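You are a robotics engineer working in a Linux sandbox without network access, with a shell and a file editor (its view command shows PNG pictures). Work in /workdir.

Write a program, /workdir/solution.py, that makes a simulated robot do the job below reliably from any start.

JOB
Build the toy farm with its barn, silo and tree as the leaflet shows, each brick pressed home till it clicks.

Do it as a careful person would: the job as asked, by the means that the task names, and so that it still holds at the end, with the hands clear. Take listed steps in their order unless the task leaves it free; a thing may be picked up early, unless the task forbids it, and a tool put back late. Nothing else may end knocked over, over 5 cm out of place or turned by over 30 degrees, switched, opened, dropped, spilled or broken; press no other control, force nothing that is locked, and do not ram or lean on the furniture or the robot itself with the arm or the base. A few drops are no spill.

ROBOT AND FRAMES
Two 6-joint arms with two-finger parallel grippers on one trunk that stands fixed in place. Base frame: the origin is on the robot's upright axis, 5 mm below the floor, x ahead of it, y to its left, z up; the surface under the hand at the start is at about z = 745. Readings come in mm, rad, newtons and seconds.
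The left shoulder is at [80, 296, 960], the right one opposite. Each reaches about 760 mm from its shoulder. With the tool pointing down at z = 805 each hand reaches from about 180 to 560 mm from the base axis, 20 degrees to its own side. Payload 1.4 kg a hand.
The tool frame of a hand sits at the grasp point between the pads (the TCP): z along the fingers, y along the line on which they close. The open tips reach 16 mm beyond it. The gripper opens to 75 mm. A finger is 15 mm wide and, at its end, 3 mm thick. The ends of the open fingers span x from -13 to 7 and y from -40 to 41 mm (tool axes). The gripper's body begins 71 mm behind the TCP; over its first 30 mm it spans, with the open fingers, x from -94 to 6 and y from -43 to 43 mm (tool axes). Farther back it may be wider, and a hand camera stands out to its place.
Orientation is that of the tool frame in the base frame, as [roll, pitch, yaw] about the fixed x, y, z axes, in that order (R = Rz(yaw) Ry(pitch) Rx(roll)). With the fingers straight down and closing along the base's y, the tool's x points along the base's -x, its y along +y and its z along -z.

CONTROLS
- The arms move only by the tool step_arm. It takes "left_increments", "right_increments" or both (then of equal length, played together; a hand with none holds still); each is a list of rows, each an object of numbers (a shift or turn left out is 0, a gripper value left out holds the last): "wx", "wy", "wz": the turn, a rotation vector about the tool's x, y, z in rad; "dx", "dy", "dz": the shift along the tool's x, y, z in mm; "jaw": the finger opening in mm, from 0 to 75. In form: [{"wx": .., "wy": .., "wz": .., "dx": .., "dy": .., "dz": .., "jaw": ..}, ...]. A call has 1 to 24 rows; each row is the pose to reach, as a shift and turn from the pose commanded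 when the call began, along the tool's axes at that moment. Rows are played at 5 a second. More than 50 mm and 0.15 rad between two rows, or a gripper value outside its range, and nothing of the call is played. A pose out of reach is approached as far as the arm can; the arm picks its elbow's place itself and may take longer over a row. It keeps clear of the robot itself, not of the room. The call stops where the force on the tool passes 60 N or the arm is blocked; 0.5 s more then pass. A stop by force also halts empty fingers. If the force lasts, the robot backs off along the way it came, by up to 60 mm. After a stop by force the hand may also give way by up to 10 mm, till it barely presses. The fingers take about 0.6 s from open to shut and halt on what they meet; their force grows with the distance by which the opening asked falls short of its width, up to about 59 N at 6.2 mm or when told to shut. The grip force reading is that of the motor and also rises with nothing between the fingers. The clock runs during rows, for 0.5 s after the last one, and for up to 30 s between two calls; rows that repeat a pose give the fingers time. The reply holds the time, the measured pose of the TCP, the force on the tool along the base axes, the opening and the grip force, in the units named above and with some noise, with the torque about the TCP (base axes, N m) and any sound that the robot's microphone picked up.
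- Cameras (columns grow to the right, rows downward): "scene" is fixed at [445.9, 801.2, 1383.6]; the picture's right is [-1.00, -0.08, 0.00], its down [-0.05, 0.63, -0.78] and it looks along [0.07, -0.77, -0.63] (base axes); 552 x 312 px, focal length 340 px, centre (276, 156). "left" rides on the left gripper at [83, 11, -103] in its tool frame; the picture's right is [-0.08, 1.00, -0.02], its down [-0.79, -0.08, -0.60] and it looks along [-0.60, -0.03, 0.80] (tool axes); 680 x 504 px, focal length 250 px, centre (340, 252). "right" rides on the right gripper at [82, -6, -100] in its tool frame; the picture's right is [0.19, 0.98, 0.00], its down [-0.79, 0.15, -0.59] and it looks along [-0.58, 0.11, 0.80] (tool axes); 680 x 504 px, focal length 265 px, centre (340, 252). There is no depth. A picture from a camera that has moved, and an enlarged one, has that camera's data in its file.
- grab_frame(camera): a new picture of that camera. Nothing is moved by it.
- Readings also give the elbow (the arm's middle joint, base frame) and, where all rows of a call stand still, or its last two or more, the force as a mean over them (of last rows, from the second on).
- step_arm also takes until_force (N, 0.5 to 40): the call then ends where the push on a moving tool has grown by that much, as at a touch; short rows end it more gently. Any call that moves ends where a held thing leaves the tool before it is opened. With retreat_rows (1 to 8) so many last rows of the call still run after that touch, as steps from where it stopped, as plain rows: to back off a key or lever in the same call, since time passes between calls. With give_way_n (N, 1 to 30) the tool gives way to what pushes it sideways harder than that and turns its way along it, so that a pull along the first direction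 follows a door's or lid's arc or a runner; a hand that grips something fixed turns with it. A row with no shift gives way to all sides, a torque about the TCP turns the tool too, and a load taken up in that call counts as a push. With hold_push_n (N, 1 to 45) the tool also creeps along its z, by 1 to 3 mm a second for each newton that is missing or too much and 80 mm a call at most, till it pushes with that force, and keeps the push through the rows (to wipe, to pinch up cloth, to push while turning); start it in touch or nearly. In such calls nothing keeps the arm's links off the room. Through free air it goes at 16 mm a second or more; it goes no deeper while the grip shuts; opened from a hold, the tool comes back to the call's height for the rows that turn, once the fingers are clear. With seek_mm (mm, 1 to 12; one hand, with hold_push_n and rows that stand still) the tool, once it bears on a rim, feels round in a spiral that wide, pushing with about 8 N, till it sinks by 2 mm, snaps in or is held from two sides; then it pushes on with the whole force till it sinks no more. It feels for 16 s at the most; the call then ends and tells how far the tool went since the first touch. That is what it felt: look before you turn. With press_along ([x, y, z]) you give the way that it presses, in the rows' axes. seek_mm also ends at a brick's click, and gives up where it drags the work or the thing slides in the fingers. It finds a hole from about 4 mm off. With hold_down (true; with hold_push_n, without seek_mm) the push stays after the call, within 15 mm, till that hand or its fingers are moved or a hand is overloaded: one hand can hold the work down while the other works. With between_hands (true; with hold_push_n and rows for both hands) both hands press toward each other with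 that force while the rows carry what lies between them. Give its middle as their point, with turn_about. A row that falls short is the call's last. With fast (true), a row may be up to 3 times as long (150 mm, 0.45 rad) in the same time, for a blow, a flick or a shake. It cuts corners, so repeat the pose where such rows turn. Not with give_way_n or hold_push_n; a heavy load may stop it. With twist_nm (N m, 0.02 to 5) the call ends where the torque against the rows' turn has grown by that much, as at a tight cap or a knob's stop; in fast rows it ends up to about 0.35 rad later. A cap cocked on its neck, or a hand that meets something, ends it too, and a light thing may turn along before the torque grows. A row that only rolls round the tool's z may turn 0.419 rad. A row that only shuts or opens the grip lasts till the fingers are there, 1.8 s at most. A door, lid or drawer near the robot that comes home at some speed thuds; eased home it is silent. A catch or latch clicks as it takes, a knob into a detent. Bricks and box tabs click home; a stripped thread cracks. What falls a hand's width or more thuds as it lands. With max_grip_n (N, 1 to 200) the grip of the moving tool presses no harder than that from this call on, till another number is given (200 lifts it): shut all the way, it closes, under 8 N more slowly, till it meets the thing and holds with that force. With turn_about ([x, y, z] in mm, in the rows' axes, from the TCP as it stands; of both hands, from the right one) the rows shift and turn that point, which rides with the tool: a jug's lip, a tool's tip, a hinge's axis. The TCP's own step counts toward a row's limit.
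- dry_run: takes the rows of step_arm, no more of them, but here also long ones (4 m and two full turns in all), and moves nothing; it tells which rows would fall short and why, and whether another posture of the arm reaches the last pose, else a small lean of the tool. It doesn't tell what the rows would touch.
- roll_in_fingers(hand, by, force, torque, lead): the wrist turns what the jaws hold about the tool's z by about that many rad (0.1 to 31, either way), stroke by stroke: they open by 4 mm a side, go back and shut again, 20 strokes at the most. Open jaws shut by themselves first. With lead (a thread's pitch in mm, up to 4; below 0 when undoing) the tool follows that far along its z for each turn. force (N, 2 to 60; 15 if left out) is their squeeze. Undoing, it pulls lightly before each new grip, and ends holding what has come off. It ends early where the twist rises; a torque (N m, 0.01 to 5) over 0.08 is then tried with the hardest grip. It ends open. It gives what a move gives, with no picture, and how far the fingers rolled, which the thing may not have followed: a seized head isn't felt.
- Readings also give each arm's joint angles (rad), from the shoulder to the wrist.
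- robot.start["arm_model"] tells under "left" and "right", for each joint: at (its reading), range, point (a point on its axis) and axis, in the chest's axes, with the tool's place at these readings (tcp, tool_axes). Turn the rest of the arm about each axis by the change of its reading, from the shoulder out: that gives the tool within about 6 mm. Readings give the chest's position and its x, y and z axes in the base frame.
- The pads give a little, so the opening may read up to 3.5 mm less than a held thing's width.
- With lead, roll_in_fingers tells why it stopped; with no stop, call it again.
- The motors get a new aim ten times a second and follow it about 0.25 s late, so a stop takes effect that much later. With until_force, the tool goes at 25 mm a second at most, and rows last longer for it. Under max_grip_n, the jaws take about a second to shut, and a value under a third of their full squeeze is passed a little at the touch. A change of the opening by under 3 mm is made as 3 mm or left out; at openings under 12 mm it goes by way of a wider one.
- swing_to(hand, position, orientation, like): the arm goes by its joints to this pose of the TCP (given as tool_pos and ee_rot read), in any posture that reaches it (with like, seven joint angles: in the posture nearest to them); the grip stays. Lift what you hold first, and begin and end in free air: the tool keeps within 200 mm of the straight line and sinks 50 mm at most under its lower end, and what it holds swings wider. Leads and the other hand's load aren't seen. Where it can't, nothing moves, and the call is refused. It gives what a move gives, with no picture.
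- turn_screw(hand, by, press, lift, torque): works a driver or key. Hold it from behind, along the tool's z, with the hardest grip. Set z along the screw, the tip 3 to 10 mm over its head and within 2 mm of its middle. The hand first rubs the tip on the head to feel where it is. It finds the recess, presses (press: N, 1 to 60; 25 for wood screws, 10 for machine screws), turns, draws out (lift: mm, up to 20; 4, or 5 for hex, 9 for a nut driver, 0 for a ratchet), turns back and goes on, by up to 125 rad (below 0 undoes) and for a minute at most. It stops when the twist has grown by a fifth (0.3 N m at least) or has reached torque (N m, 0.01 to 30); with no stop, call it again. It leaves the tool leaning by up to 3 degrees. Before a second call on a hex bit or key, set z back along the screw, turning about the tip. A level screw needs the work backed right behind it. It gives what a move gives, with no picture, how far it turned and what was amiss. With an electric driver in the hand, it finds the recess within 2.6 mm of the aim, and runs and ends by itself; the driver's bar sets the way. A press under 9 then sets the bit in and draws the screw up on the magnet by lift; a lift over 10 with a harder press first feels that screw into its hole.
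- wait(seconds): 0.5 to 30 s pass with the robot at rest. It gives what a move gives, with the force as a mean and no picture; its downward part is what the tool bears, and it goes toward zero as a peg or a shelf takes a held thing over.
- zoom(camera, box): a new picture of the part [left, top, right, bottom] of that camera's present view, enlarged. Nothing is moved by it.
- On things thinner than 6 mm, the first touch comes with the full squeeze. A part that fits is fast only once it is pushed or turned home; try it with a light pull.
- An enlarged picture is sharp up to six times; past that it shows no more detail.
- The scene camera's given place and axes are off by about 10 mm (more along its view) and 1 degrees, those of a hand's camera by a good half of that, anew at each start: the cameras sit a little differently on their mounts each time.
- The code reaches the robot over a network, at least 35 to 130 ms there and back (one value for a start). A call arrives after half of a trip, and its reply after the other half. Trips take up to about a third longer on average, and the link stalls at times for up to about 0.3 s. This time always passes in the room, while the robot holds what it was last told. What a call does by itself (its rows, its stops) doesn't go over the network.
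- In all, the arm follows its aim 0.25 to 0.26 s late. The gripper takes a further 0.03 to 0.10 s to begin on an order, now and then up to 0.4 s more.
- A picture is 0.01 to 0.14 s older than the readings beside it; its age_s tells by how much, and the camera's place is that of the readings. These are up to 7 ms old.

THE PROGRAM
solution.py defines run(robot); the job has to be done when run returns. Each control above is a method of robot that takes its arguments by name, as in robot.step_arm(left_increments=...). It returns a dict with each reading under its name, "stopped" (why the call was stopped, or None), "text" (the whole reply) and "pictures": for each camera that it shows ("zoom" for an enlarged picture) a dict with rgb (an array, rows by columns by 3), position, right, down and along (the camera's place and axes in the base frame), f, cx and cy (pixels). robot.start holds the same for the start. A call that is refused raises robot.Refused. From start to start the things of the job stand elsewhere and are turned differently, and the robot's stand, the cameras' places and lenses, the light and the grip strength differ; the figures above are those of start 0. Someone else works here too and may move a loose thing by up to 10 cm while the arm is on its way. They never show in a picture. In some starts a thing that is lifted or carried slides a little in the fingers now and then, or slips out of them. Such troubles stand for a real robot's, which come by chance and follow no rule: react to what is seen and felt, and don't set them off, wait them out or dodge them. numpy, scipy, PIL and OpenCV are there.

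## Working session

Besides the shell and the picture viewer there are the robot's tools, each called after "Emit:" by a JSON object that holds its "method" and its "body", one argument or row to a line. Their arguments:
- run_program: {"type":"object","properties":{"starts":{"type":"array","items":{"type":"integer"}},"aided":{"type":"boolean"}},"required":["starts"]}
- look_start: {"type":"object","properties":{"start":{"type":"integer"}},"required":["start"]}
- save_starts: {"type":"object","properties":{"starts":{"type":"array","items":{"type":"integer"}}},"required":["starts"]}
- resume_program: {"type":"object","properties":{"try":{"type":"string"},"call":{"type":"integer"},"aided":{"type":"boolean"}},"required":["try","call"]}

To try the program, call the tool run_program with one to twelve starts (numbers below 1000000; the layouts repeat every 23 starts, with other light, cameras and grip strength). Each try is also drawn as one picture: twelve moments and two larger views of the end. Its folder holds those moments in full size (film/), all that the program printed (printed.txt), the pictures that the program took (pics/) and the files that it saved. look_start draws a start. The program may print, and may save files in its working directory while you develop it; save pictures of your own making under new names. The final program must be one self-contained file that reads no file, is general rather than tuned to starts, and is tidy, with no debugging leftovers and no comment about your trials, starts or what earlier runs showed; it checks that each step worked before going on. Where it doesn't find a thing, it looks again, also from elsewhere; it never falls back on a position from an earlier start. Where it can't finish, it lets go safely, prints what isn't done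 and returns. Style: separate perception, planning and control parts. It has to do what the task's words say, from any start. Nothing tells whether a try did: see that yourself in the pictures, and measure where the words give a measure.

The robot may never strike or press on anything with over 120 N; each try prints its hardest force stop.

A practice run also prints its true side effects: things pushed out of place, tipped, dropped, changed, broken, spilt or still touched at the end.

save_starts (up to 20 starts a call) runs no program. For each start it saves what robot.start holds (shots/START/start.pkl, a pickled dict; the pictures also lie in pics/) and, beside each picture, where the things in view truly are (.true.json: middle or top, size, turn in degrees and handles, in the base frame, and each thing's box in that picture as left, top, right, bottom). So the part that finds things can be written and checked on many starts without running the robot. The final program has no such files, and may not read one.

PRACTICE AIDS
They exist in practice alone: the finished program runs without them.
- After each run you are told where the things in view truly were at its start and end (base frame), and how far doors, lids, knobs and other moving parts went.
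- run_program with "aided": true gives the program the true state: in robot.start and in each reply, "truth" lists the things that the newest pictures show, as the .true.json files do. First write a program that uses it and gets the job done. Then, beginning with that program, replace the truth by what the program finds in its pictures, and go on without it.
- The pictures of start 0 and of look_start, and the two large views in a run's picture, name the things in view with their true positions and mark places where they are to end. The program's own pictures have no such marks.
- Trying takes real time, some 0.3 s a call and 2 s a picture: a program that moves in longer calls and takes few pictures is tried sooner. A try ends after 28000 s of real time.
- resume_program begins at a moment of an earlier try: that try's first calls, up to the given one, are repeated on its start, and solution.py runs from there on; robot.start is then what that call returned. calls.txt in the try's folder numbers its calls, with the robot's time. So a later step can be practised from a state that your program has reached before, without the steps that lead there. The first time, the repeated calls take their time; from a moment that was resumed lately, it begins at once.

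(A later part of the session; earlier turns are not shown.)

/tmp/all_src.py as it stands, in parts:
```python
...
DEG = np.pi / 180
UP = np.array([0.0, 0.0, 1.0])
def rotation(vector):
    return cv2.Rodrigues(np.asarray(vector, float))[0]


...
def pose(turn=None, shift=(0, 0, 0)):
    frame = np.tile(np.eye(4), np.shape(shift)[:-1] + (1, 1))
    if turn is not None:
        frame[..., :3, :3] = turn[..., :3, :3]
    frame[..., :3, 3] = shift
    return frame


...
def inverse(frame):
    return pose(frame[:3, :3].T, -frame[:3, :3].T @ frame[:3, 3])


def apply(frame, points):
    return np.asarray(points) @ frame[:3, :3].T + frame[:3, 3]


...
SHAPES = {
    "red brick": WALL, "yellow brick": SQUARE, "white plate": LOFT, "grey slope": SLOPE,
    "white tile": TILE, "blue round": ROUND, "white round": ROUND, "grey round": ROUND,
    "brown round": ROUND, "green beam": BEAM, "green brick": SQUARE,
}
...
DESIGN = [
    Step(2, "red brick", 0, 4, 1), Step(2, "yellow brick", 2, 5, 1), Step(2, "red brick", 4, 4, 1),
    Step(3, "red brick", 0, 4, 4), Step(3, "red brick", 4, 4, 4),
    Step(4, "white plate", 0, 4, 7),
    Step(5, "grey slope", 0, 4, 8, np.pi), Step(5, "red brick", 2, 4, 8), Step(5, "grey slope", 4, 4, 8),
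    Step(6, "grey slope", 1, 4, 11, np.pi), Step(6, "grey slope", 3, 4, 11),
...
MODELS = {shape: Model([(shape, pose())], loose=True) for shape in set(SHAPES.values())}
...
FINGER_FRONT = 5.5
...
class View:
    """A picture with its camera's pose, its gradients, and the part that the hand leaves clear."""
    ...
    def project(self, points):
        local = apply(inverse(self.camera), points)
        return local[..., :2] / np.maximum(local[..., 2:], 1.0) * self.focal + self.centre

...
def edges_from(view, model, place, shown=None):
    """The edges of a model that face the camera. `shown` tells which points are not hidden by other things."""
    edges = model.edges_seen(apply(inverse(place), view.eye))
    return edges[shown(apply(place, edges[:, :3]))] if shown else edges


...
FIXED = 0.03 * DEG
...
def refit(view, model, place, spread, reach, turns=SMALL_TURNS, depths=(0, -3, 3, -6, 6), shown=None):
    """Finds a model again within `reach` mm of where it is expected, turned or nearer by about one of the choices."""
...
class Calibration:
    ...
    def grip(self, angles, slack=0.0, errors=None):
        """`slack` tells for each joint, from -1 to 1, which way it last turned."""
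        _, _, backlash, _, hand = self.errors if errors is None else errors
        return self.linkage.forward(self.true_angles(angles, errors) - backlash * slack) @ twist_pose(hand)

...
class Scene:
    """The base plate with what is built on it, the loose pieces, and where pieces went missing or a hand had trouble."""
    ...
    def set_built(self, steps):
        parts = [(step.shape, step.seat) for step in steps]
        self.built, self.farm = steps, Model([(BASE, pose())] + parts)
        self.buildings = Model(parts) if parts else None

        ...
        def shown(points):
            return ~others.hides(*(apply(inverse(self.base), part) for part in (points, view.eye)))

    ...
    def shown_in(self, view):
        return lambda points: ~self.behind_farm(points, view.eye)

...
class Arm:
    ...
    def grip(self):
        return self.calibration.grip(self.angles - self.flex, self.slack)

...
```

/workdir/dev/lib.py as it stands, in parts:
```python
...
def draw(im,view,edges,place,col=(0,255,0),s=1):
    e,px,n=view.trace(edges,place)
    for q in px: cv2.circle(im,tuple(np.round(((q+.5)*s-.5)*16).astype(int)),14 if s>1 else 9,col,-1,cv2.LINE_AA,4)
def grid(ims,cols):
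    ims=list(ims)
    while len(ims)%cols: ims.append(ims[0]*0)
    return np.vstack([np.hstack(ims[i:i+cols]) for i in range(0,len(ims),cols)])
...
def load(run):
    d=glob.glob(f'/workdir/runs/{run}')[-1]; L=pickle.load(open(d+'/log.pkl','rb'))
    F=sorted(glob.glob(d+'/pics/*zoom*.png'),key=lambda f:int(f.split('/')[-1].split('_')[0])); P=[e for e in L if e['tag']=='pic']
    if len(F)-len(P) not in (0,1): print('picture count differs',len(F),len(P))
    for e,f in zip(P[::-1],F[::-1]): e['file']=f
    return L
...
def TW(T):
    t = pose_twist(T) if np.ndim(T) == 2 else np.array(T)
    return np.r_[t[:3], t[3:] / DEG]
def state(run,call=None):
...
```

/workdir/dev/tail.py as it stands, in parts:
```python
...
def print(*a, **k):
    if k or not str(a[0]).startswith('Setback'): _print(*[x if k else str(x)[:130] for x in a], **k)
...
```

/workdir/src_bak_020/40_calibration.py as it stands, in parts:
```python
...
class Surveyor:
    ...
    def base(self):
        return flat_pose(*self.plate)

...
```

View /workdir/runs/045_start220/film.png

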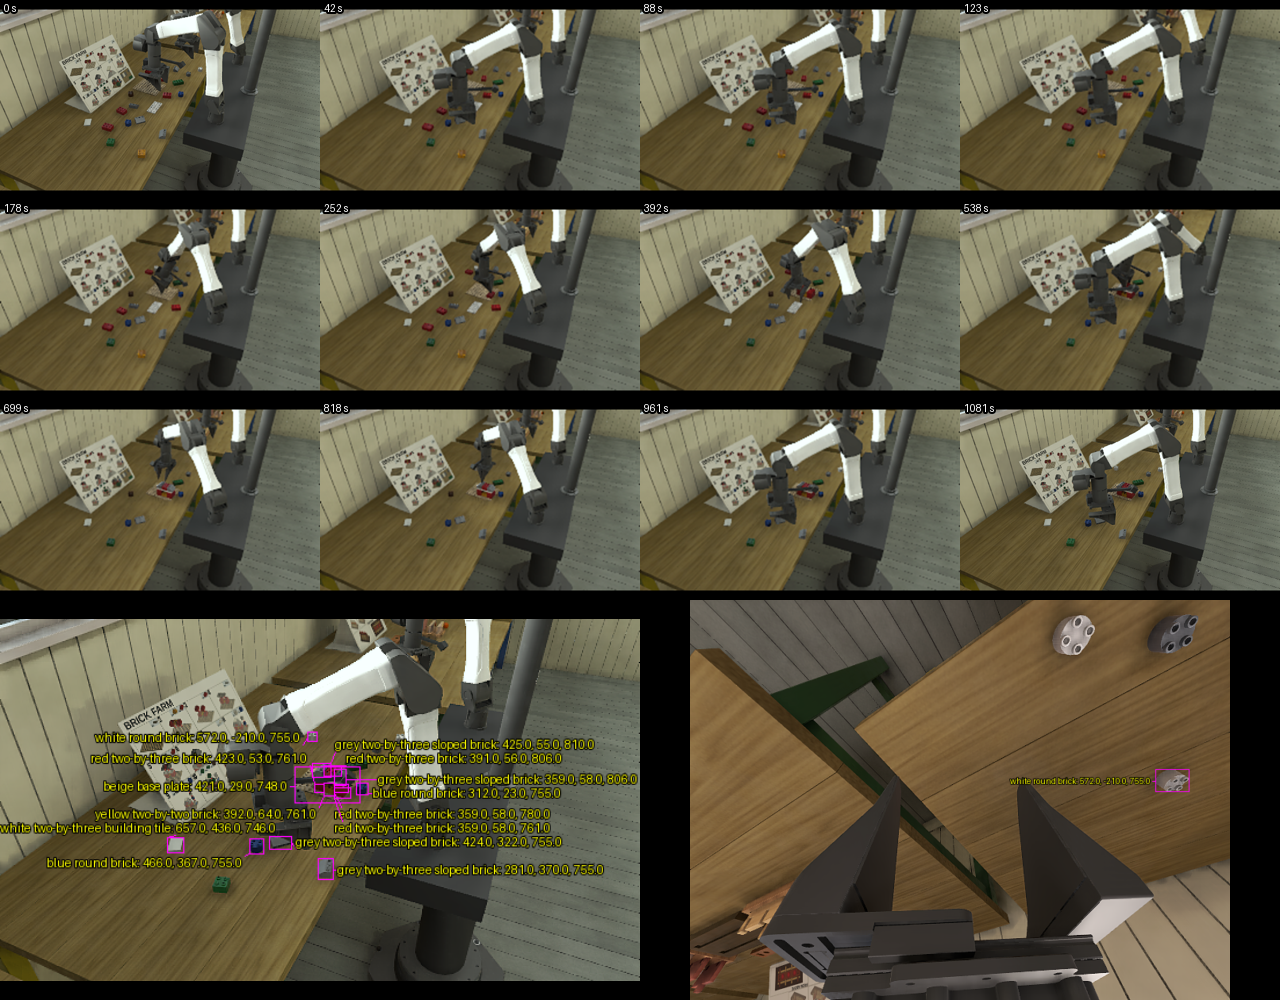

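```bash
cd /workdir && sed -n '431,590p' runs/045_start220/trace.txt | grep -v "settle\|line up" | cut -c1-200; sed -n '771,790p' runs/045_start220/trace.txt | grep -v "settle\|line up" | cut -c1-200
```

```text
[449 543s] PICK grey slope left [511.5 222.1 752.5] tilt 8.0 width 47.5
[453 555s]   close look 0.86 0.99 [ 0.  0.  0. -0. -0.  0.] z 0.2
[453 555s]   approach True [-0.4  2.  -0.4] 0.27
[456 557s]   close look 0.92 0.64 [-0.3 -0.  -0.  -0.   0.   0. ] z 0.17
[458 560s]   gripped 46.6 [-0.2  1.7 -1.5 -0.3  0.1  0.1]
[459 561s] PLACE grey slope of step 5 left [1. 0. 0.]
[461 566s]   slid in hand 0.54 0.58 [-2.9 -0.1 -0.6 -0.1  5.7  0. ]
[461 566s]   in hand 0.56 0.58 [ 2.3 -0.1 -0.7  0.   5.7 -0. ]
[461 566s]   sighting 1.59 10
[461 566s]   hover [ 4.1  1.6 33.6 -0.2  5.  -0.2]
[466 571s]   in hand 0.71 0.8 [-0.5  0.1  0.5  0.  -0.  -0. ]
[466 571s]   aligned [3.37, -0.55, 6.7, -0.12, -0.13, -0.13]
[471 574s]   in hand 0.66 0.79 [ 0.  0. -0. -0. -0.  0.]
[471 574s]   aligned [1.43, -0.2, 8.01, -0.13, 0.26, -0.17]
[474 576s]   in hand 0.69 0.82 [ 0.1 -0.  -0.2  0.  -0.  -0. ]
[474 576s]   aligned [1.23, -0.26, 8.13, -0.14, 0.28, -0.25]
[476 578s]   in hand 0.74 0.81 [-0.1  0.   0.2  0.  -0.  -0. ]
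[476 578s]   touch grey slope [0.3, 0.21, 4.18, 0.09, 0.72, -0.28] [-4.5  3.1  8.7]
[476 578s]   missed
[480 581s]   in hand 0.63 0.83 [ 0.2 -0.  -0.3 -0.  -0.   0. ]
[480 581s]   aligned [3.35, -1.16, 9.02, -0.36, -0.34, 0.07]
[487 587s]   in hand 0.64 0.8 [-0.1  0.   0.1 -0.  -0.   0. ]
[487 587s]   aligned [1.85, -1.08, 10.09, -0.33, 0.14, -0.04]
[489 589s]   in hand 0.75 0.8 [-0.1  0.   0.1  0.  -0.  -0. ]
[489 589s]   touch grey slope [0.07, 0.0, 4.21, 0.03, 0.79, -0.01] [-0.8  0.7  8.4]
[489 589s]   missed
[494 593s]   in hand 0.66 0.8 [-0.  -0.   0.1 -0.  -0.   0. ]
[494 593s]   aligned [1.87, -1.54, 7.87, -0.13, -0.18, -0.1]
[499 596s]   in hand 0.7 0.83 [ 0.2 -0.  -0.2  0.  -0.  -0. ]
[499 596s]   aligned [-0.32, -0.33, 6.81, 0.14, 0.17, -0.12]
[510 605s]   in hand 0.71 0.79 [-0.2  0.1  0.2 -0.  -0.   0. ]
[510 605s]   aligned [0.71, -0.35, 4.46, 0.19, -0.27, -0.17]
[513 608s]   in hand 0.74 0.81 [ 0. -0. -0.  0. -0. -0.]
[513 608s]   touch grey slope [-0.55, -0.3, 4.38, 0.32, -0.1, -0.21] [-1.5  2.2  9. ]
[513 608s]   missed
[518 611s]   in hand 0.67 0.8 [ 0.  0. -0. -0. -0.  0.]
[518 611s]   aligned [0.66, -2.62, 8.01, -0.14, 0.02, -0.32]
[521 613s]   in hand 0.6 0.78 [-0.   0.   0.1 -0.  -0.   0. ]
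[521 613s]   aligned [2.01, -0.79, 8.65, 0.41, -0.3, -0.18]
[523 614s]   in hand 0.68 0.83 [ 0.2 -0.  -0.3  0.  -0.  -0. ]
[523 614s]   aligned [1.32, -0.58, 8.84, 0.46, -0.22, -0.17]
[525 616s]   in hand 0.74 0.81 [-0.2  0.   0.2  0.  -0.  -0. ]
[525 616s]   touch grey slope [-0.04, 0.3, 4.51, 0.78, 0.45, -0.14] [-0.1  0.4  9.3]
[525 616s]   missed
[529 620s]   in hand 0.63 0.79 [ 0.1 -0.  -0.1 -0.  -0.   0. ]
[529 620s]   aligned [3.26, -1.0, 10.07, -0.2, -0.36, -0.11]
[533 622s]   in hand 0.63 0.81 [-0.1  0.   0.1 -0.  -0.  -0. ]
[533 622s]   aligned [1.63, -0.9, 9.26, -0.27, 0.0, -0.15]
[535 624s]   in hand 0.74 0.81 [-0.1  0.   0.1  0.  -0.  -0. ]
[535 624s]   touch grey slope [-0.03, -0.05, 4.2, 0.02, 0.66, -0.12] [-0.3 -0.4  8.7]
[540 628s]   in hand 0.61 0.86 [ 0.1 -0.  -0.1 -0.  -0.   0. ]
[540 628s]   pressed so far 30 [-0.06, -0.02, 4.29, -0.0, 0.57, 0.12] [ 2.2 -0.2 28.3]
[542 630s]   in hand 0.74 0.81 [-0.1  0.   0.1 -0.  -0.   0. ]
[542 630s]   pressed so far 38 [-0.04, 0.02, 4.26, -0.02, 0.3, 0.09] [ 2.4 -2.3 37.2]
[544 631s]   in hand 0.75 0.81 [-0.1 -0.   0.1 -0.  -0.  -0. ]
[544 631s]   pressed so far 46 [0.03, 0.02, 4.21, -0.03, 0.29, 0.08] [ 1.  -0.8 40.3]
[545 634s]   released [ 2.7 -2.2  2.6 -0.4 -0.4 -0. ] 55.6
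[546 636s] TIP PRESS grey slope of step 5 left [-5.5 24.  74.6] 180.0 open 1
[548 640s]   last built grey slope of step 5 0.81 1.0 [1.54, -0.22, 4.24, -0.06, 0.4, -0.13]
[555 648s]   tip press 12 [ 3.  -2.3 15.3] [-0.1  0.4  1.2  0.1  0.1  0.1]
[556 648s]   tip press 18 [ 1.6 -1.7 21.6] [ 0.3  0.2  1.9 -0.1 -0.2  0. ]
[557 650s]   tip press 24 [-0.1 -0.7 23.1] [ 0.6  0.3  2.8  0.1 -0.1 -0. ]
[558 650s]   tip press 30 [ 1.1 -1.8 29.4] [-0.5  1.4  1.1  0.4  0.2 -0. ]
[559 652s]   tip press 38 [-1.5  1.6 35.4] [-0.9  2.1 -1.1  0.3 -0.1 -0. ]
[560 653s]   tip press 46 [ 1.8 -2.7 42.7] [-0.1  1.9 -0.3  0.2 -0.3 -0. ]
[562 656s] TIP PRESS grey slope of step 5 left [-5.5  8.  74.6] 180.0 open 1
[564 658s]   last built grey slope of step 5 0.77 1.01 [1.72, -0.39, 4.24, -0.0, 0.44, -0.18]
[570 665s]   tip press 12 [ 2.3 -0.9 12.6] [ 0.9 -1.1  1.8 -0.1  0.   0.1]
[571 666s]   tip press 18 [-1.5  1.3 17.9] [ 1.4 -1.2  2.7 -0.  -0.   0.1]
[572 667s]   tip press 24 [-0.6  0.5 24.6] [ 1.8 -1.4  3.2 -0.  -0.2  0. ]
[573 668s]   tip press 30 [ 2.2 -1.2 30. ] [ 0.8 -0.2  1.3  0.6  0.4 -0. ]
[574 669s]   tip press 38 [ 4.3 -1.2 37.5] [ 0.2  0.5 -1.1  0.4  0.2 -0. ]
[575 670s]   tip press 46 [ 1.6 -2.2 41.8] [ 0.7  0.4 -0.9  0.4 -0.  -0. ]
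[577 673s] TIP PRESS grey slope of step 5 left [-5.5 40.  74.6] 180.0 open 1
[579 678s]   last built grey slope of step 5 0.78 0.96 [1.29, -0.3, 4.42, 0.06, 0.48, -0.22]
[585 684s]   tip press 12 [ 1.7 -0.3 12.1] [ 0.3  0.6  1.7  0.   0.  -0. ]
[586 685s]   tip press 18 [-1.1 -0.7 18.3] [ 0.5  0.2  2.1 -0.1 -0.1 -0. ]
[587 686s]   tip press 24 [ 0.3  0.1 24.1] [ 1.  -0.1  3.2 -0.1 -0.1 -0. ]
[588 687s]   tip press 30 [-0.7  0.6 30.3] [-0.5  0.6  1.4  0.1  0.3  0.1]
[589 688s]   tip press 38 [ 1.5 -1.5 35.9] [-0.7  1.  -0.5  0.2  0.4  0. ]
[590 689s]   tip press 46 [ 2.5 -1.5 42.5] [-0.6  0.4  0.2  0.   0.3  0. ]
[592 692s] SETBACK the grey slope of step 5 did not click
[594 694s] TIP PRESS grey slope of step 5 left [-5.5 24.  74.6] 180.0 open 1
[833 1010s] TIP PRESS grey slope of step 5 left [-5.5 24.  74.6] 180.0 open 1
[837 1022s]   last built grey slope of step 5 0.87 1.01 [1.3, 2.03, 3.78, -0.31, 0.05, -4.03]
[844 1029s]   tip press 12 [-2.   0.7 13.6] [ 1.5 -1.3  2.9 -0.1 -0.2  0.1]
[845 1030s]   tip press 18 [ 1.2 -1.5 18.9] [ 2.2 -1.4  3.5 -0.  -0.3  0. ]
[846 1031s]   tip press 24 [ 1.1  0.  25.4] [ 1.  -1.1  3.1  0.1  0.   0. ]
[847 1032s]   tip press 30 [ 0.1  0.3 28.3] [ 0.5 -0.3  0.5  0.2  0.1  0. ]
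[848 1034s]   tip press 38 [-2.3  1.1 37.2] [ 0.8  0.3 -0.6  0.1 -0.3  0. ]
[849 1035s]   tip press 46 [-2.1  0.9 44.2] [ 1.1 -0.   0.2  0.1 -0.3  0. ]
[851 1038s] TIP PRESS grey slope of step 5 left [-5.5  8.  74.6] 180.0 open 1
[853 1040s]   last built grey slope of step 5 0.81 1.03 [1.45, 2.24, 3.94, -0.23, -0.1, -4.12]
[853 1040s] SETBACK the grey slope of step 5 is not on its studs
[855 1042s] SETBACK no hand can get at the seat of the grey slope of step 5
[857 1044s] base shift [0 0 0] worst 0.27 unmoved [0.3]
[857 1044s] SETBACK no hand can get at the seat of the grey slope of step 5
[859 1048s] base shift [0 0 0] worst 0.27 unmoved [0.3]
```

```bash
cd /workdir && cat src/45_scene.py
```

```text
# ======================================================================================
# Perception: what lies where
# ======================================================================================


@dataclass(eq=False)
class Piece:
    """A loose piece, where it was last seen, and how light it looked against the table each time.

    A stray is one that does not stand upright on the table.
    """
    kind: str
    place: np.ndarray
    lightness: list
    confirmed: bool = False
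    stray: bool = False

    @property
    def shape(self):
        return SHAPES[self.kind]

    @property
    def middle(self):
        return apply(self.place, UP * self.shape.height / 2)


def looks(kind):
    """White and grey rounds can only be told apart side by side."""
    return "white round" if kind == "grey round" else kind


def lightness_of(top, sides, table):
    return np.log((top + 5).sum() * (sides + 5).sum() ** 2) / 3 - np.log((table + 5).sum())


def name_piece(shape, colours):
    """The kind that a form and its colours make, or None if the set has no such piece."""
    top, sides, table = (colour + 5 for colour in colours)
    red, green, blue = np.log(top * sides) / 2
    warmth, table_warmth = red - blue, np.log(table[0] / table[2])
    if shape is ROUND:
        brown = lightness_of(*colours) + 0.1 * table_warmth - warmth < -0.68
        return "blue round" if warmth < -0.2 else "brown round" if brown else "white round"
    if shape is SQUARE:
        return "green brick" if green > red else "yellow brick" if green - blue > red - green else None
    kind, right = {WALL: ("red brick", red - green > 0.25), BEAM: ("green beam", green > red),
                   SLOPE: ("grey slope", -0.2 < red - green < 0.4), LOFT: ("white plate", warmth < 0.6),
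                   TILE: ("white tile", top.min() > table.min() * 1.2 and warmth < 0.6)}[shape]
    return kind if right else None


class Ear:
    """Counts the joints between pieces that have yet to click. A click closes one, and a pop opens one again."""

    def __init__(self):
        self.open_joints, self.clicked = 0, False

    def count(self, change):
        self.open_joints = max(0, self.open_joints + change)

    def note(self, sound):
        self.count(1 if sound == "pop" else -1)
        self.clicked |= sound == "click"

    def listen(self, text):
        for sound in re.findall(r"\b(click|pop)\b", text.lower()):
            self.note(sound)


class Scene:
    """The base plate with what is built on it, the loose pieces, and where pieces went missing or a hand had trouble."""

    def __init__(self, calibrations):
        self.surveyor = Surveyor(calibrations)
        self.pieces, self.lost_at, self.mishaps, self.last_piece = [], [], [], None
        self.base, self.ground = None, np.empty((0, 2))
        self.tones, self.table_colour = {looks(kind): [] for kind in SHAPES}, np.full(3, 128.0)
        self.set_built([])

    @property
    def table(self):
        return self.surveyor.base[2, 3]

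    @property
    def to_build(self):
        return [step for step in DESIGN if step not in self.built]

    def set_built(self, steps):
        parts = [(step.shape, step.seat) for step in steps]
        self.built, self.farm = steps, Model([(BASE, pose())] + parts)
        self.buildings = Model(parts) if parts else None

    def unbuild_last(self, offset):
        """Counts the last piece as a loose one again; it lies at an offset from its seat, or is lost."""
        piece, seat = self.last_piece, self.base @ self.built[-1].seat
        self.set_built(self.built[:-1])
        piece.place = seat if offset is None else seat @ offset
        self.pieces.append(piece)
        if offset is None:
            self.forget(piece)

    def sight_built(self, view, step):
        """The pose of a piece of the farm in its seat's frame, or None, in a view in which the plate has been found."""
        others = Model([(BASE, pose())] + [(other.shape, other.seat) for other in self.built if other is not step])

        def shown(points):
            return ~others.hides(*(apply(inverse(self.base), part) for part in (points, view.eye)))

        fit = refit(view, MODELS[step.shape], self.base @ step.seat, [0.3, 0.3, 3, DEG, DEG, DEG], 6, shown=shown)
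        SHOW('  last built', step, fit.outline, fit.studs, np.round(TW(inverse(self.base @ step.seat) @ fit.place), 2).tolist())  #DBG
        return inverse(self.base @ step.seat) @ fit.place if fit.score > 0.4 else None

    def behind_farm(self, points, eye, studs=True):
        return self.farm.hides(*(apply(inverse(self.base), part) for part in (points, eye)), studs, slack=-0.7)

    def shown_in(self, view):
        return lambda points: ~self.behind_farm(points, view.eye)

    def stock(self, kind):
        """The known pieces that look like a kind, and how many more they are than the design still needs."""
        pieces = [piece for piece in self.pieces if piece.kind == looks(kind)]
        return pieces, len(pieces) - sum(looks(step.kind) == looks(kind) for step in self.to_build)

    def missing(self):
        return [kind for kind in self.tones if self.stock(kind)[1] < 0]

    def candidates(self, kind):
        """The pieces of a kind. White and grey differ little, so the darkest pale round counts as the grey one."""
        pieces = sorted(self.stock(kind)[0], key=lambda piece: np.mean(piece.lightness))
        return {"grey round": pieces[:1], "white round": pieces[1:]}.get(kind, pieces)

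    def sight_base(self, arm, view, learn=True, guess=None):
        """Looks for the base plate in a view, first where it was. Tells whether it was found."""
        fit = None
        if self.base is not None:
            guess = self.surveyor.base if guess is None else guess
            fit = refit(view, self.farm, guess, FREE, 5, (0,), (0,))
            if fit.score < 0.8:
                wider = refit(view, self.farm, guess, FREE, 9, np.arange(-6, 7, 1.5) * DEG, (0, -5, 5))
                fit = max(fit, wider, key=lambda option: option.score)
            fit = on_right_studs(view, self.farm, fit)
        if fit is None or fit.studs < 0.45 or fit.outline < 0.45 or fit.share < 0.12:
            SHOW('  base refit weak', fit and (fit.outline, fit.studs, fit.share))  #DBG
            fit = find_base(view, self.farm, self.surveyor.base)
        if fit is None:
            return False
        DBG('base', place=fit.place, outline=fit.outline, studs=fit.studs, share=fit.share, built=len(self.built))  #DBG
        seen = inverse(arm.grip) @ fit.place
        if learn and not self.surveyor.add_plate(arm, seen):
            return False
        view.camera = arm.grip @ arm.mount
        self.base = arm.grip @ seen
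        return True

    def sight_load(self, arm, view):
        """Finds how the piece sits in the fingers, then leaves it and the hand out of the view."""
        load, shape = arm.load, arm.load.piece.shape
        fit = find_held(view, shape, arm.grip, arm.opening, load.in_hand, self.shown_in(view))
        DBG('fit', kind=load.piece.kind, place=fit.place, expected=arm.carried, stage='hand')  #DBG
        SHOW('  in hand', fit.outline, fit.studs, TW(inverse(arm.grip) @ fit.place @ inverse(load.in_hand)))  #DBG
        if fit.score > 0.35:
            load.in_hand = inverse(arm.grip) @ fit.place
        view.cover(apply(arm.carried, shape.outline))
        view.cover_hand(arm.grip, arm.opening)
        return fit.score > 0.35

    def sight_piece(self, arm, view, piece):
        """Finds a known piece in a close view, and learns from its height. Tells whether it is there."""
        if piece.stray and self.behind_farm(apply(piece.place, piece.shape.skin), view.eye).mean() > 0.7:
            return True
        spread, turns = (AS_IT_LAY, (0,)) if piece.stray else (NEAR_TABLE, SMALL_TURNS)
        fit = refit(view, MODELS[piece.shape], piece.place, spread, 6, turns, shown=self.shown_in(view))
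        DBG('fit', kind=piece.kind, place=fit.place, expected=piece.place, stage='low')  #DBG
        SHOW('  close look', fit.outline, fit.studs, TW(pose_gap(piece.place, fit.place)), 'z', fit.place[2, 3] - self.table)  #DBG
        if max(fit.score, fit.outline * piece.stray - 0.1) < 0.4:
            self.forget(piece)
            return False
        seen = inverse(arm.grip) @ fit.place
        if not piece.stray:
            self.surveyor.add_piece(arm, seen)
        piece.place = arm.grip @ seen
        return True

    def sight_pieces(self, view):
        """Brings the list of the pieces that stand on the table up to date with a view."""
        view = view.without([apply(self.base @ seat, shape.outline) for shape, seat in self.farm.parts])
        unseen = list(self.pieces)
        for shape, fit in find_shapes(view, self.table):
            colours = colours_of(view, shape, fit.place)
            kind = name_piece(shape, colours)
            DBG('colour', kind=kind, place=fit.place, colours=colours, form=(shape.columns, shape.rows, shape.form))  #DBG
            near = [piece for piece in unseen if norm(piece.middle[:2] - fit.place[:2, 3]) < 20]
            unseen = [piece for piece in unseen if piece not in near]
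            if not kind or not in_full_view(view, shape, fit.place) or any(piece.stray for piece in near):
                continue
            found = next((piece for piece in near if piece.kind == kind), None)
            if not found:
                found = Piece(kind, fit.place, [])
                SHOW('  new', found.kind, found.middle, yaw_of(found.place) / DEG, fit.outline, fit.studs, [p.kind for p in near])  #DBG
                self.pieces = [piece for piece in self.pieces if piece not in near] + [found]
            found.place = fit.place
            found.lightness.append(lightness_of(*colours))
            self.tones[kind] = self.tones[kind][-10:] + list(tone(np.array(colours[:2])) - tone(colours[2]))
        for piece in unseen:
            if in_full_view(view, piece.shape, piece.place):
                fit = refit(view, MODELS[piece.shape], piece.place, AS_IT_LAY if piece.stray else ON_TABLE, 8)
                if convincing(piece.shape, fit) or fit.outline > (0.6 if piece.stray else 0.8):
                    piece.place = fit.place
                else:
                    SHOW('  gone', piece.kind, piece.middle, fit.outline, fit.studs)  #DBG
                    self.forget(piece)

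    def likeness(self, view, kind):
        """For each pixel, from 0 to 1, how much more it looks like a kind of piece than like what should be there."""
        clear = view.clear > 0
        plate = view.region(apply(self.base, BASE.outline), 1) & clear
        table = np.median(view.image[clear & ~plate], 0) if (clear & ~plate).mean() > 0.1 else self.table_colour
        tones = tone(view.image) - tone(table)
        strange = tone_gap(tones, tone(np.outer((1, 0.8, 0.64), table)) - tone(table))
        things = [(step.kind, self.base @ step.seat) for step in self.built] + [(piece.kind, piece.place) for piece in self.pieces]
        regions = [(view.region(apply(place, SHAPES[name].outline), 1), self.tones[looks(name)]) for name, place in things]
        for region, samples in regions + ([(plate, [np.median(tones[plate], 0)])] if plate.any() else []):
            strange[region] = np.minimum(strange[region], tone_gap(tones[region], samples))
        self.table_colour = table
        return (clear * strange / (strange + tone_gap(tones, self.tones[kind]) + 1e-6)).astype(np.float32)

    def leads(self, view, kind):
        """The points of the table in front of which a view shows the likeliest patches of a kind's colour."""
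        scale = view.pixels_per_mm(view.on_level(np.array([view.clear.shape[::-1]]) / 2, self.table)[0])
        points = view.on_level(patches(self.likeness(view, kind), SHAPES[kind], scale), self.table)
        steep = norm(points[:, :2] - view.eye[:2]) < 1.6 * (view.eye[2] - self.table)
        return points[steep & (inside_by(self.ground, points) > -150)][:2]

    def sight_stray(self, view, kind, point):
        """Looks for a piece that lies in any way, on the table or on the farm, in the line of sight to a point."""
        shape, pixel = SHAPES[kind], view.project(point)
        tops = [(apply(self.base @ seat, UP * part.top), part.radius + 15) for part, seat in self.farm.parts]
        levels = {round(top[2]) for top, reach in tops if norm(view.on_level(pixel[None], top[2] + 10) - top - 10 * UP) < reach}

        def unrest(place):
            points = apply(place, np.vstack([shape.skin, shape.studs]))
            over = min(points[:, 2].min() - self.table, self.farm.distance(apply(inverse(self.base), points)).min())
            return max(-over, min(over, abs(self.clearance(points, np.full(len(points), -2)))))

        place = find_fallen(view, self.likeness(view, kind), shape, pixel, [self.table, *levels], self.shown_in(view), unrest)
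        if place is not None:
            stray = lean_of(place) > 3 * DEG or place[2, 3] > self.table + 3
            self.pieces.append(Piece(kind, place, [lightness_of(*colours_of(view, shape, place))], stray=stray))

    def forget(self, piece):
        self.pieces.remove(piece)
        self.lost_at.append(piece.middle)

    def mark_ground(self):
        """Remembers that the table reaches at least as far as the things that lie on it."""
        feet = [apply(piece.place, piece.shape.corners) for piece in self.pieces] + [apply(self.base, BASE.corners)]
        points = np.vstack([self.ground] + [foot[:, :2] for foot in feet])
        self.ground = points[ConvexHull(points).vertices]

    def clearance(self, points, margins, ignore=()):
        """By how much the points keep more than their margins from the farm and the loose pieces, up to 20 mm."""
        least = 20.0
        things = [(MODELS[piece.shape], piece.place, 2.0) for piece in self.pieces if piece not in ignore]
        farm = self.buildings if BASE in ignore else self.farm
        if self.base is not None and farm:
            things.append((farm, self.base, 0.0))
        for model, place, doubt in things:
            local = apply(inverse(place), points)
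            near = np.maximum(model.low - local, local - model.high).max(1) - margins - doubt < least
            if near.any():
                least = min(least, (model.distance(local[near]) - margins[near]).min() - doubt)
        return least
```

```bash
cd /workdir && cat dev/v1.py; sed -n '/^def refit/,/^def /p;/^def between_pads/,/^def find_held/p;/^def find_held/,/^def [a-z_]*(/p' src/35_find.py; cd dev; python v1.py 045_start220 461 466 489 548
```

```text
from lib import *
L=load(sys.argv[1]); calls=[int(c) for c in sys.argv[2:]]
ims=[]; S=float(os.environ.get("S",1)); BOTH=int(os.environ.get("B",0))
for i,e in enumerate(L):
    if e['tag']=='pic' and e['call'] in calls:
        v=mkview(e); im=cv2.resize(v.bgr,None,fx=S,fy=S,interpolation=cv2.INTER_CUBIC)
        ims+=[im.copy()]*BOTH
        for f in L[i+1:]:
            if f['tag']=='pic': break
            if f['tag']=='fit':
                m=MODELS[SHAPES[f['kind']]]; draw(im,v,edges_from(v,m,f['place']),f['place'],(0,255,0),S)
            if f['tag']=='base':
                m=Model([(BASE,pose())]+[(s.shape,s.seat) for s in DESIGN[:f['built']]]); draw(im,v,edges_from(v,m,f['place']),f['place'],(0,0,255),S)
        ims.append(im)
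cv2.imwrite('/workdir/view/a.png',grid(ims,2))
def refit(view, model, place, spread, reach, turns=SMALL_TURNS, depths=(0, -3, 3, -6, 6), shown=None):
    """Finds a model again within `reach` mm of where it is expected, turned or nearer by about one of the choices."""
    sight, first = unit(place[:3, 3] - view.eye), edges_from(view, model, place, shown)
    tries = [slide_to_edges(view, first, shifted(place, sight * depth) @ flat_pose(0, 0, 0, turn), reach)
             for turn, depth in itertools.product(turns, depths)]
    start = max(tries, key=lambda result: result[1])[0]
    rough = fit_edges(view, first, start, spread, (1.5, 1.2, 1.0), expected=place)
    return fit_edges(view, edges_from(view, model, rough.place, shown), rough.place, spread, (0.9, 0.7, 0.5), expected=place)


def between_pads(shape, in_hand):
def between_pads(shape, in_hand):
    """The nearest pose in the grip frame in which a piece lies flat against both pads."""
    across, centre = in_hand[1, :3], pose(None, UP * shape.top / 2)
    squared = np.sign(across) * (np.abs(across) == np.abs(across).max())
    if shape is ROUND and not squared[2]:
        squared = unit(across * [1, 1, 0])
    turn = rotation(unit(np.cross(squared, across)) * np.arccos(min(squared @ across, 1)))
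    return pose(in_hand[:3, :3] @ turn, (in_hand @ centre)[:3, 3] * [1, 0, 1]) @ inverse(centre)


def find_held(view, shape, grip, opening, in_hand, shown):
def find_held(view, shape, grip, opening, in_hand, shown):
    """The piece in the fingers, which may have slid or tipped in them."""
    def off_pads(points):
        x, y, z = apply(inverse(grip), points).T
        at_pads = (np.abs(y) > opening / 2 - 1) & (x < FINGER_FRONT + 1.5) & (x > z - 8) & (z < 1.5)
        return ~at_pads & shown(points)

    def fit_near(guess, tilt, reach, depths=(0,)):
        spread = [3, 3, 3, tilt, tilt, 0.2 if shape is ROUND else FIXED]
        turns = SMALL_TURNS if shape is ROUND else (0,)
        return refit(view, MODELS[shape], grip @ between_pads(shape, guess), spread, reach, turns, depths, off_pads)

    fit = fit_near(in_hand, FIXED, 4, (0, -3, 3))
    tipped = [fit_near(inverse(grip) @ fit.place, 0.1, 0.5)]
    if fit.score < 0.55:
        tipped += [fit_near(pose(rotation([0, pitch, 0])) @ in_hand, 0.1, 12, (0, -5, 5, 10))
                   for pitch in np.arange(-24, 25, 8) * DEG]
    best = max(tipped, key=lambda option: option.score)
    if best.score > fit.score + (0.025 if lean_of(inverse(fit.place) @ best.place) > 1.8 * DEG else 0.08):
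        SHOW('  slid in hand', fit.score, best.score, TW(inverse(fit.place) @ best.place))  #DBG
        fit = fit_near(inverse(grip) @ best.place, FIXED, 0.5)
    return fit


def on_right_studs(view, model, fit):
```

View /workdir/view/a.png

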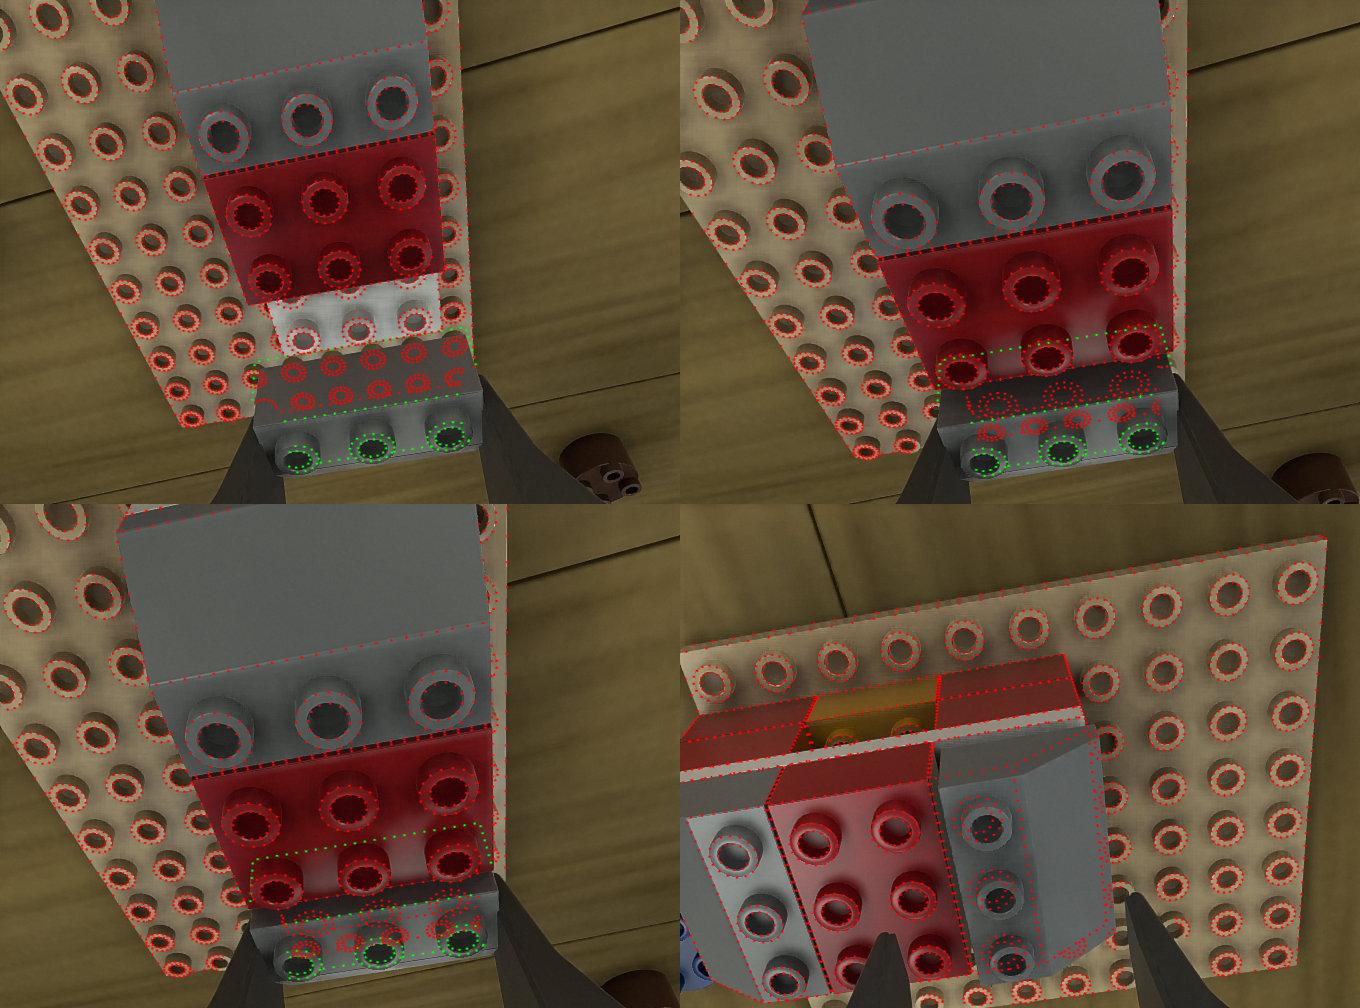

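```bash
cd /workdir/dev && cat > h1.py <<'EOF'
from lib import *
run=sys.argv[1]; calls=[int(c) for c in sys.argv[2:]]
L=load(run); ims=[]
for i,e in enumerate(L):
    if e['tag']=='pic' and e['call'] in calls:
        f=next(f for f in L[i+1:] if f['tag']=='fit'); b=[x for x in L[:i] if x['tag']=='base'][-1]
        b2=next(x for x in L[i:] if x['tag']=='base')
        bgr=cv2.imread(e['file']); v=View(dict(e['pic'],rgb=bgr[...,::-1]),e['camera'])
        sc=Scene([]) if 0 else state(run,e['call']).scene
        sc.set_built(DESIGN[:b2['built']]); sc.base=b2['place']
        shape=SHAPES[f['kind']]; grip=e['grip']; opening=e['opening']; shown=sc.shown_in(v)
        def off_pads(points):
            x, y, z = apply(inverse(grip), points).T
            at_pads = (np.abs(y) > opening / 2 - 1) & (x < FINGER_FRONT + 1.5) & (x > z - 8) & (z < 1.5)
            return ~at_pads & shown(points)
        if e['call']==calls[0]: h0=inverse(grip)@f['expected']
        print(e['call'],'used',TW(inverse(h0)@inverse(grip)@f['place']))
        top=pose(None,UP*shape.height)
        fits=[]
        for p in range(-8,13,2):
            g=grip@h0@top@pose(rotation([0,p*DEG,0]))@inverse(top)
            ft=refit(v,MODELS[shape],g,[3,3,3,FIXED,FIXED,FIXED],4,(0,),(0,-3,3),off_pads); fits.append(ft)
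            print('  ',p,round(ft.outline,2),round(ft.studs,2),TW(inverse(h0)@inverse(grip)@ft.place),TW(inverse(sc.base@DESIGN[b2['built']].seat)@ft.place))
        S=2.5
        px=v.project(apply(f['place'],shape.outline)); c=px.mean(0)
        for pl in (None,fits[4].place,f['place']):
            im=cv2.resize(cv2.convertScaleAbs(bgr,alpha=1.8),None,fx=S,fy=S,interpolation=cv2.INTER_CUBIC)
            if pl is not None: draw(im,v,edges_from(v,MODELS[shape],pl,off_pads),pl,(0,255,0),S)
            ims.append(cv2.getRectSubPix(im,(660,400),tuple(c*S)))
cv2.imwrite('/workdir/view/a.png',grid(ims,3))
EOF
python h1.py 045_start220 461 466 489
```

```text
461 used [-3.17 -0.15  0.14 -0.    5.67  0.  ]
   -8 0.49 0.52 [ 2.4   0.08  2.66 -0.   -8.    0.  ] [ 9.64  1.79 36.16 -0.24 -8.67 -0.21]
   -6 0.54 0.47 [ 1.43  0.04  2.56 -0.   -6.    0.  ] [ 8.66  1.76 36.05 -0.24 -6.68 -0.21]
   -4 0.53 0.46 [ 0.94  0.01  1.72 -0.   -4.    0.  ] [ 8.18  1.72 35.2  -0.23 -4.67 -0.21]
   -2 0.65 0.36 [ 0.1  -0.04  1.32 -0.   -2.    0.  ] [ 7.35  1.68 34.8  -0.23 -2.67 -0.22]
   0 0.76 0.32 [-0.27 -0.06  0.68 -0.01 -0.01  0.01] [ 6.99  1.66 34.16 -0.23 -0.68 -0.22]
   2 0.5 0.36 [-0.96 -0.07  0.24 -0.    2.    0.  ] [ 6.3   1.65 33.71 -0.22  1.33 -0.23]
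   4 0.39 0.4 [-0.72 -0.13 -0.46  0.    4.   -0.  ] [ 6.55  1.58 33.01 -0.21  3.33 -0.23]
   6 0.56 0.6 [-3.11 -0.14 -0.06 -0.    6.    0.  ] [ 4.15  1.59 33.38 -0.21  5.32 -0.24]
   8 0.51 0.74 [-2.94 -0.1  -1.   -0.    8.    0.  ] [ 4.34  1.61 32.44 -0.21  7.32 -0.24]
   10 0.54 0.58 [-3.23 -0.04 -1.19  0.   10.   -0.  ] [ 4.05  1.67 32.25 -0.2   9.33 -0.25]
   12 0.65 0.41 [-3.22 -0.03 -1.98 -0.   12.    0.  ] [ 4.07  1.69 31.46 -0.2  11.32 -0.25]
466 used [-2.64 -0.06 -0.29 -0.    5.67  0.  ]
   -8 0.65 0.68 [ 3.55 -0.01  1.68 -0.   -8.    0.  ] [  9.33  -0.51   9.29  -0.14 -13.79  -0.11]
   -6 0.72 0.59 [ 1.62  0.05  2.52 -0.   -6.    0.  ] [  7.33  -0.44   9.92  -0.14 -11.8   -0.11]
   -4 0.63 0.69 [ 1.4  -0.01  1.45 -0.01 -4.    0.01] [ 7.22 -0.5   8.84 -0.14 -9.79 -0.11]
   -2 0.6 0.61 [ 0.52 -0.03  1.12 -0.01 -2.    0.01] [ 6.38 -0.53  8.43 -0.14 -7.8  -0.11]
   0 0.81 0.51 [-0.14 -0.04  0.6  -0.01  0.    0.01] [ 5.77 -0.54  7.84 -0.14 -5.79 -0.11]
   2 0.67 0.62 [-0.92 -0.08  0.16 -0.01  2.    0.01] [ 5.04 -0.57  7.32 -0.13 -3.79 -0.12]
   4 0.52 0.81 [-1.9  -0.05 -0.05 -0.    4.    0.  ] [ 4.09 -0.54  7.02 -0.13 -1.8  -0.12]
   6 0.7 0.78 [-2.77 -0.06 -0.35 -0.    6.    0.  ] [ 3.25 -0.55  6.63 -0.12  0.2  -0.13]
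   8 0.69 0.62 [-3.49 -0.06 -0.81 -0.    8.    0.  ] [ 2.58 -0.55  6.1  -0.12  2.2  -0.13]
   10 0.65 0.46 [-4.93 -0.19 -0.54 -0.   10.    0.  ] [ 1.12 -0.68  6.22 -0.12  4.2  -0.13]
   12 0.65 0.41 [-5.62 -0.2  -1.03 -0.   12.    0.  ] [ 0.49 -0.69  5.67 -0.11  6.2  -0.13]
489 used [-2.69 -0.07 -0.21 -0.    5.67  0.  ]
   -8 0.69 0.67 [ 3.54 -0.07  1.76  0.   -8.    0.  ] [  6.12  -0.01   6.7    0.04 -12.87  -0.02]
   -6 0.75 0.64 [ 2.06 -0.03  2.1  -0.   -6.    0.  ] [  4.61   0.04   6.92   0.03 -10.87  -0.02]
   -4 0.72 0.68 [ 1.38 -0.03  1.53 -0.   -4.    0.01] [ 3.98  0.03  6.29  0.03 -8.87 -0.01]
   -2 0.74 0.56 [ 0.78 -0.06  0.89 -0.01 -2.    0.01] [ 3.43  0.01  5.6   0.03 -6.87 -0.01]
   0 0.89 0.51 [-0.2  -0.05  0.69 -0.01  0.    0.01] [ 2.47  0.01  5.32  0.03 -4.87 -0.01]
   2 0.77 0.58 [-1.13 -0.06  0.39 -0.01  2.    0.01] [ 1.58  0.01  4.95  0.03 -2.87 -0.01]
   4 0.55 0.78 [-2.02 -0.06  0.11 -0.    4.    0.  ] [ 0.71  0.    4.58  0.03 -0.88 -0.01]
   6 0.74 0.78 [-2.86 -0.07 -0.22 -0.    6.    0.  ] [-0.09 -0.    4.18  0.03  1.12 -0.01]
   8 0.74 0.65 [-3.85 -0.09 -0.38 -0.    8.    0.  ] [-1.07 -0.03  3.94  0.03  3.12 -0.01]
   10 0.74 0.54 [-4.35 -0.09 -1.1  -0.   10.    0.  ] [-1.5  -0.02  3.18  0.04  5.12 -0.01]
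   12 0.72 0.48 [-5.47 -0.18 -1.13 -0.   12.    0.  ] [-2.62 -0.11  3.05  0.04  7.12 -0.01]
```

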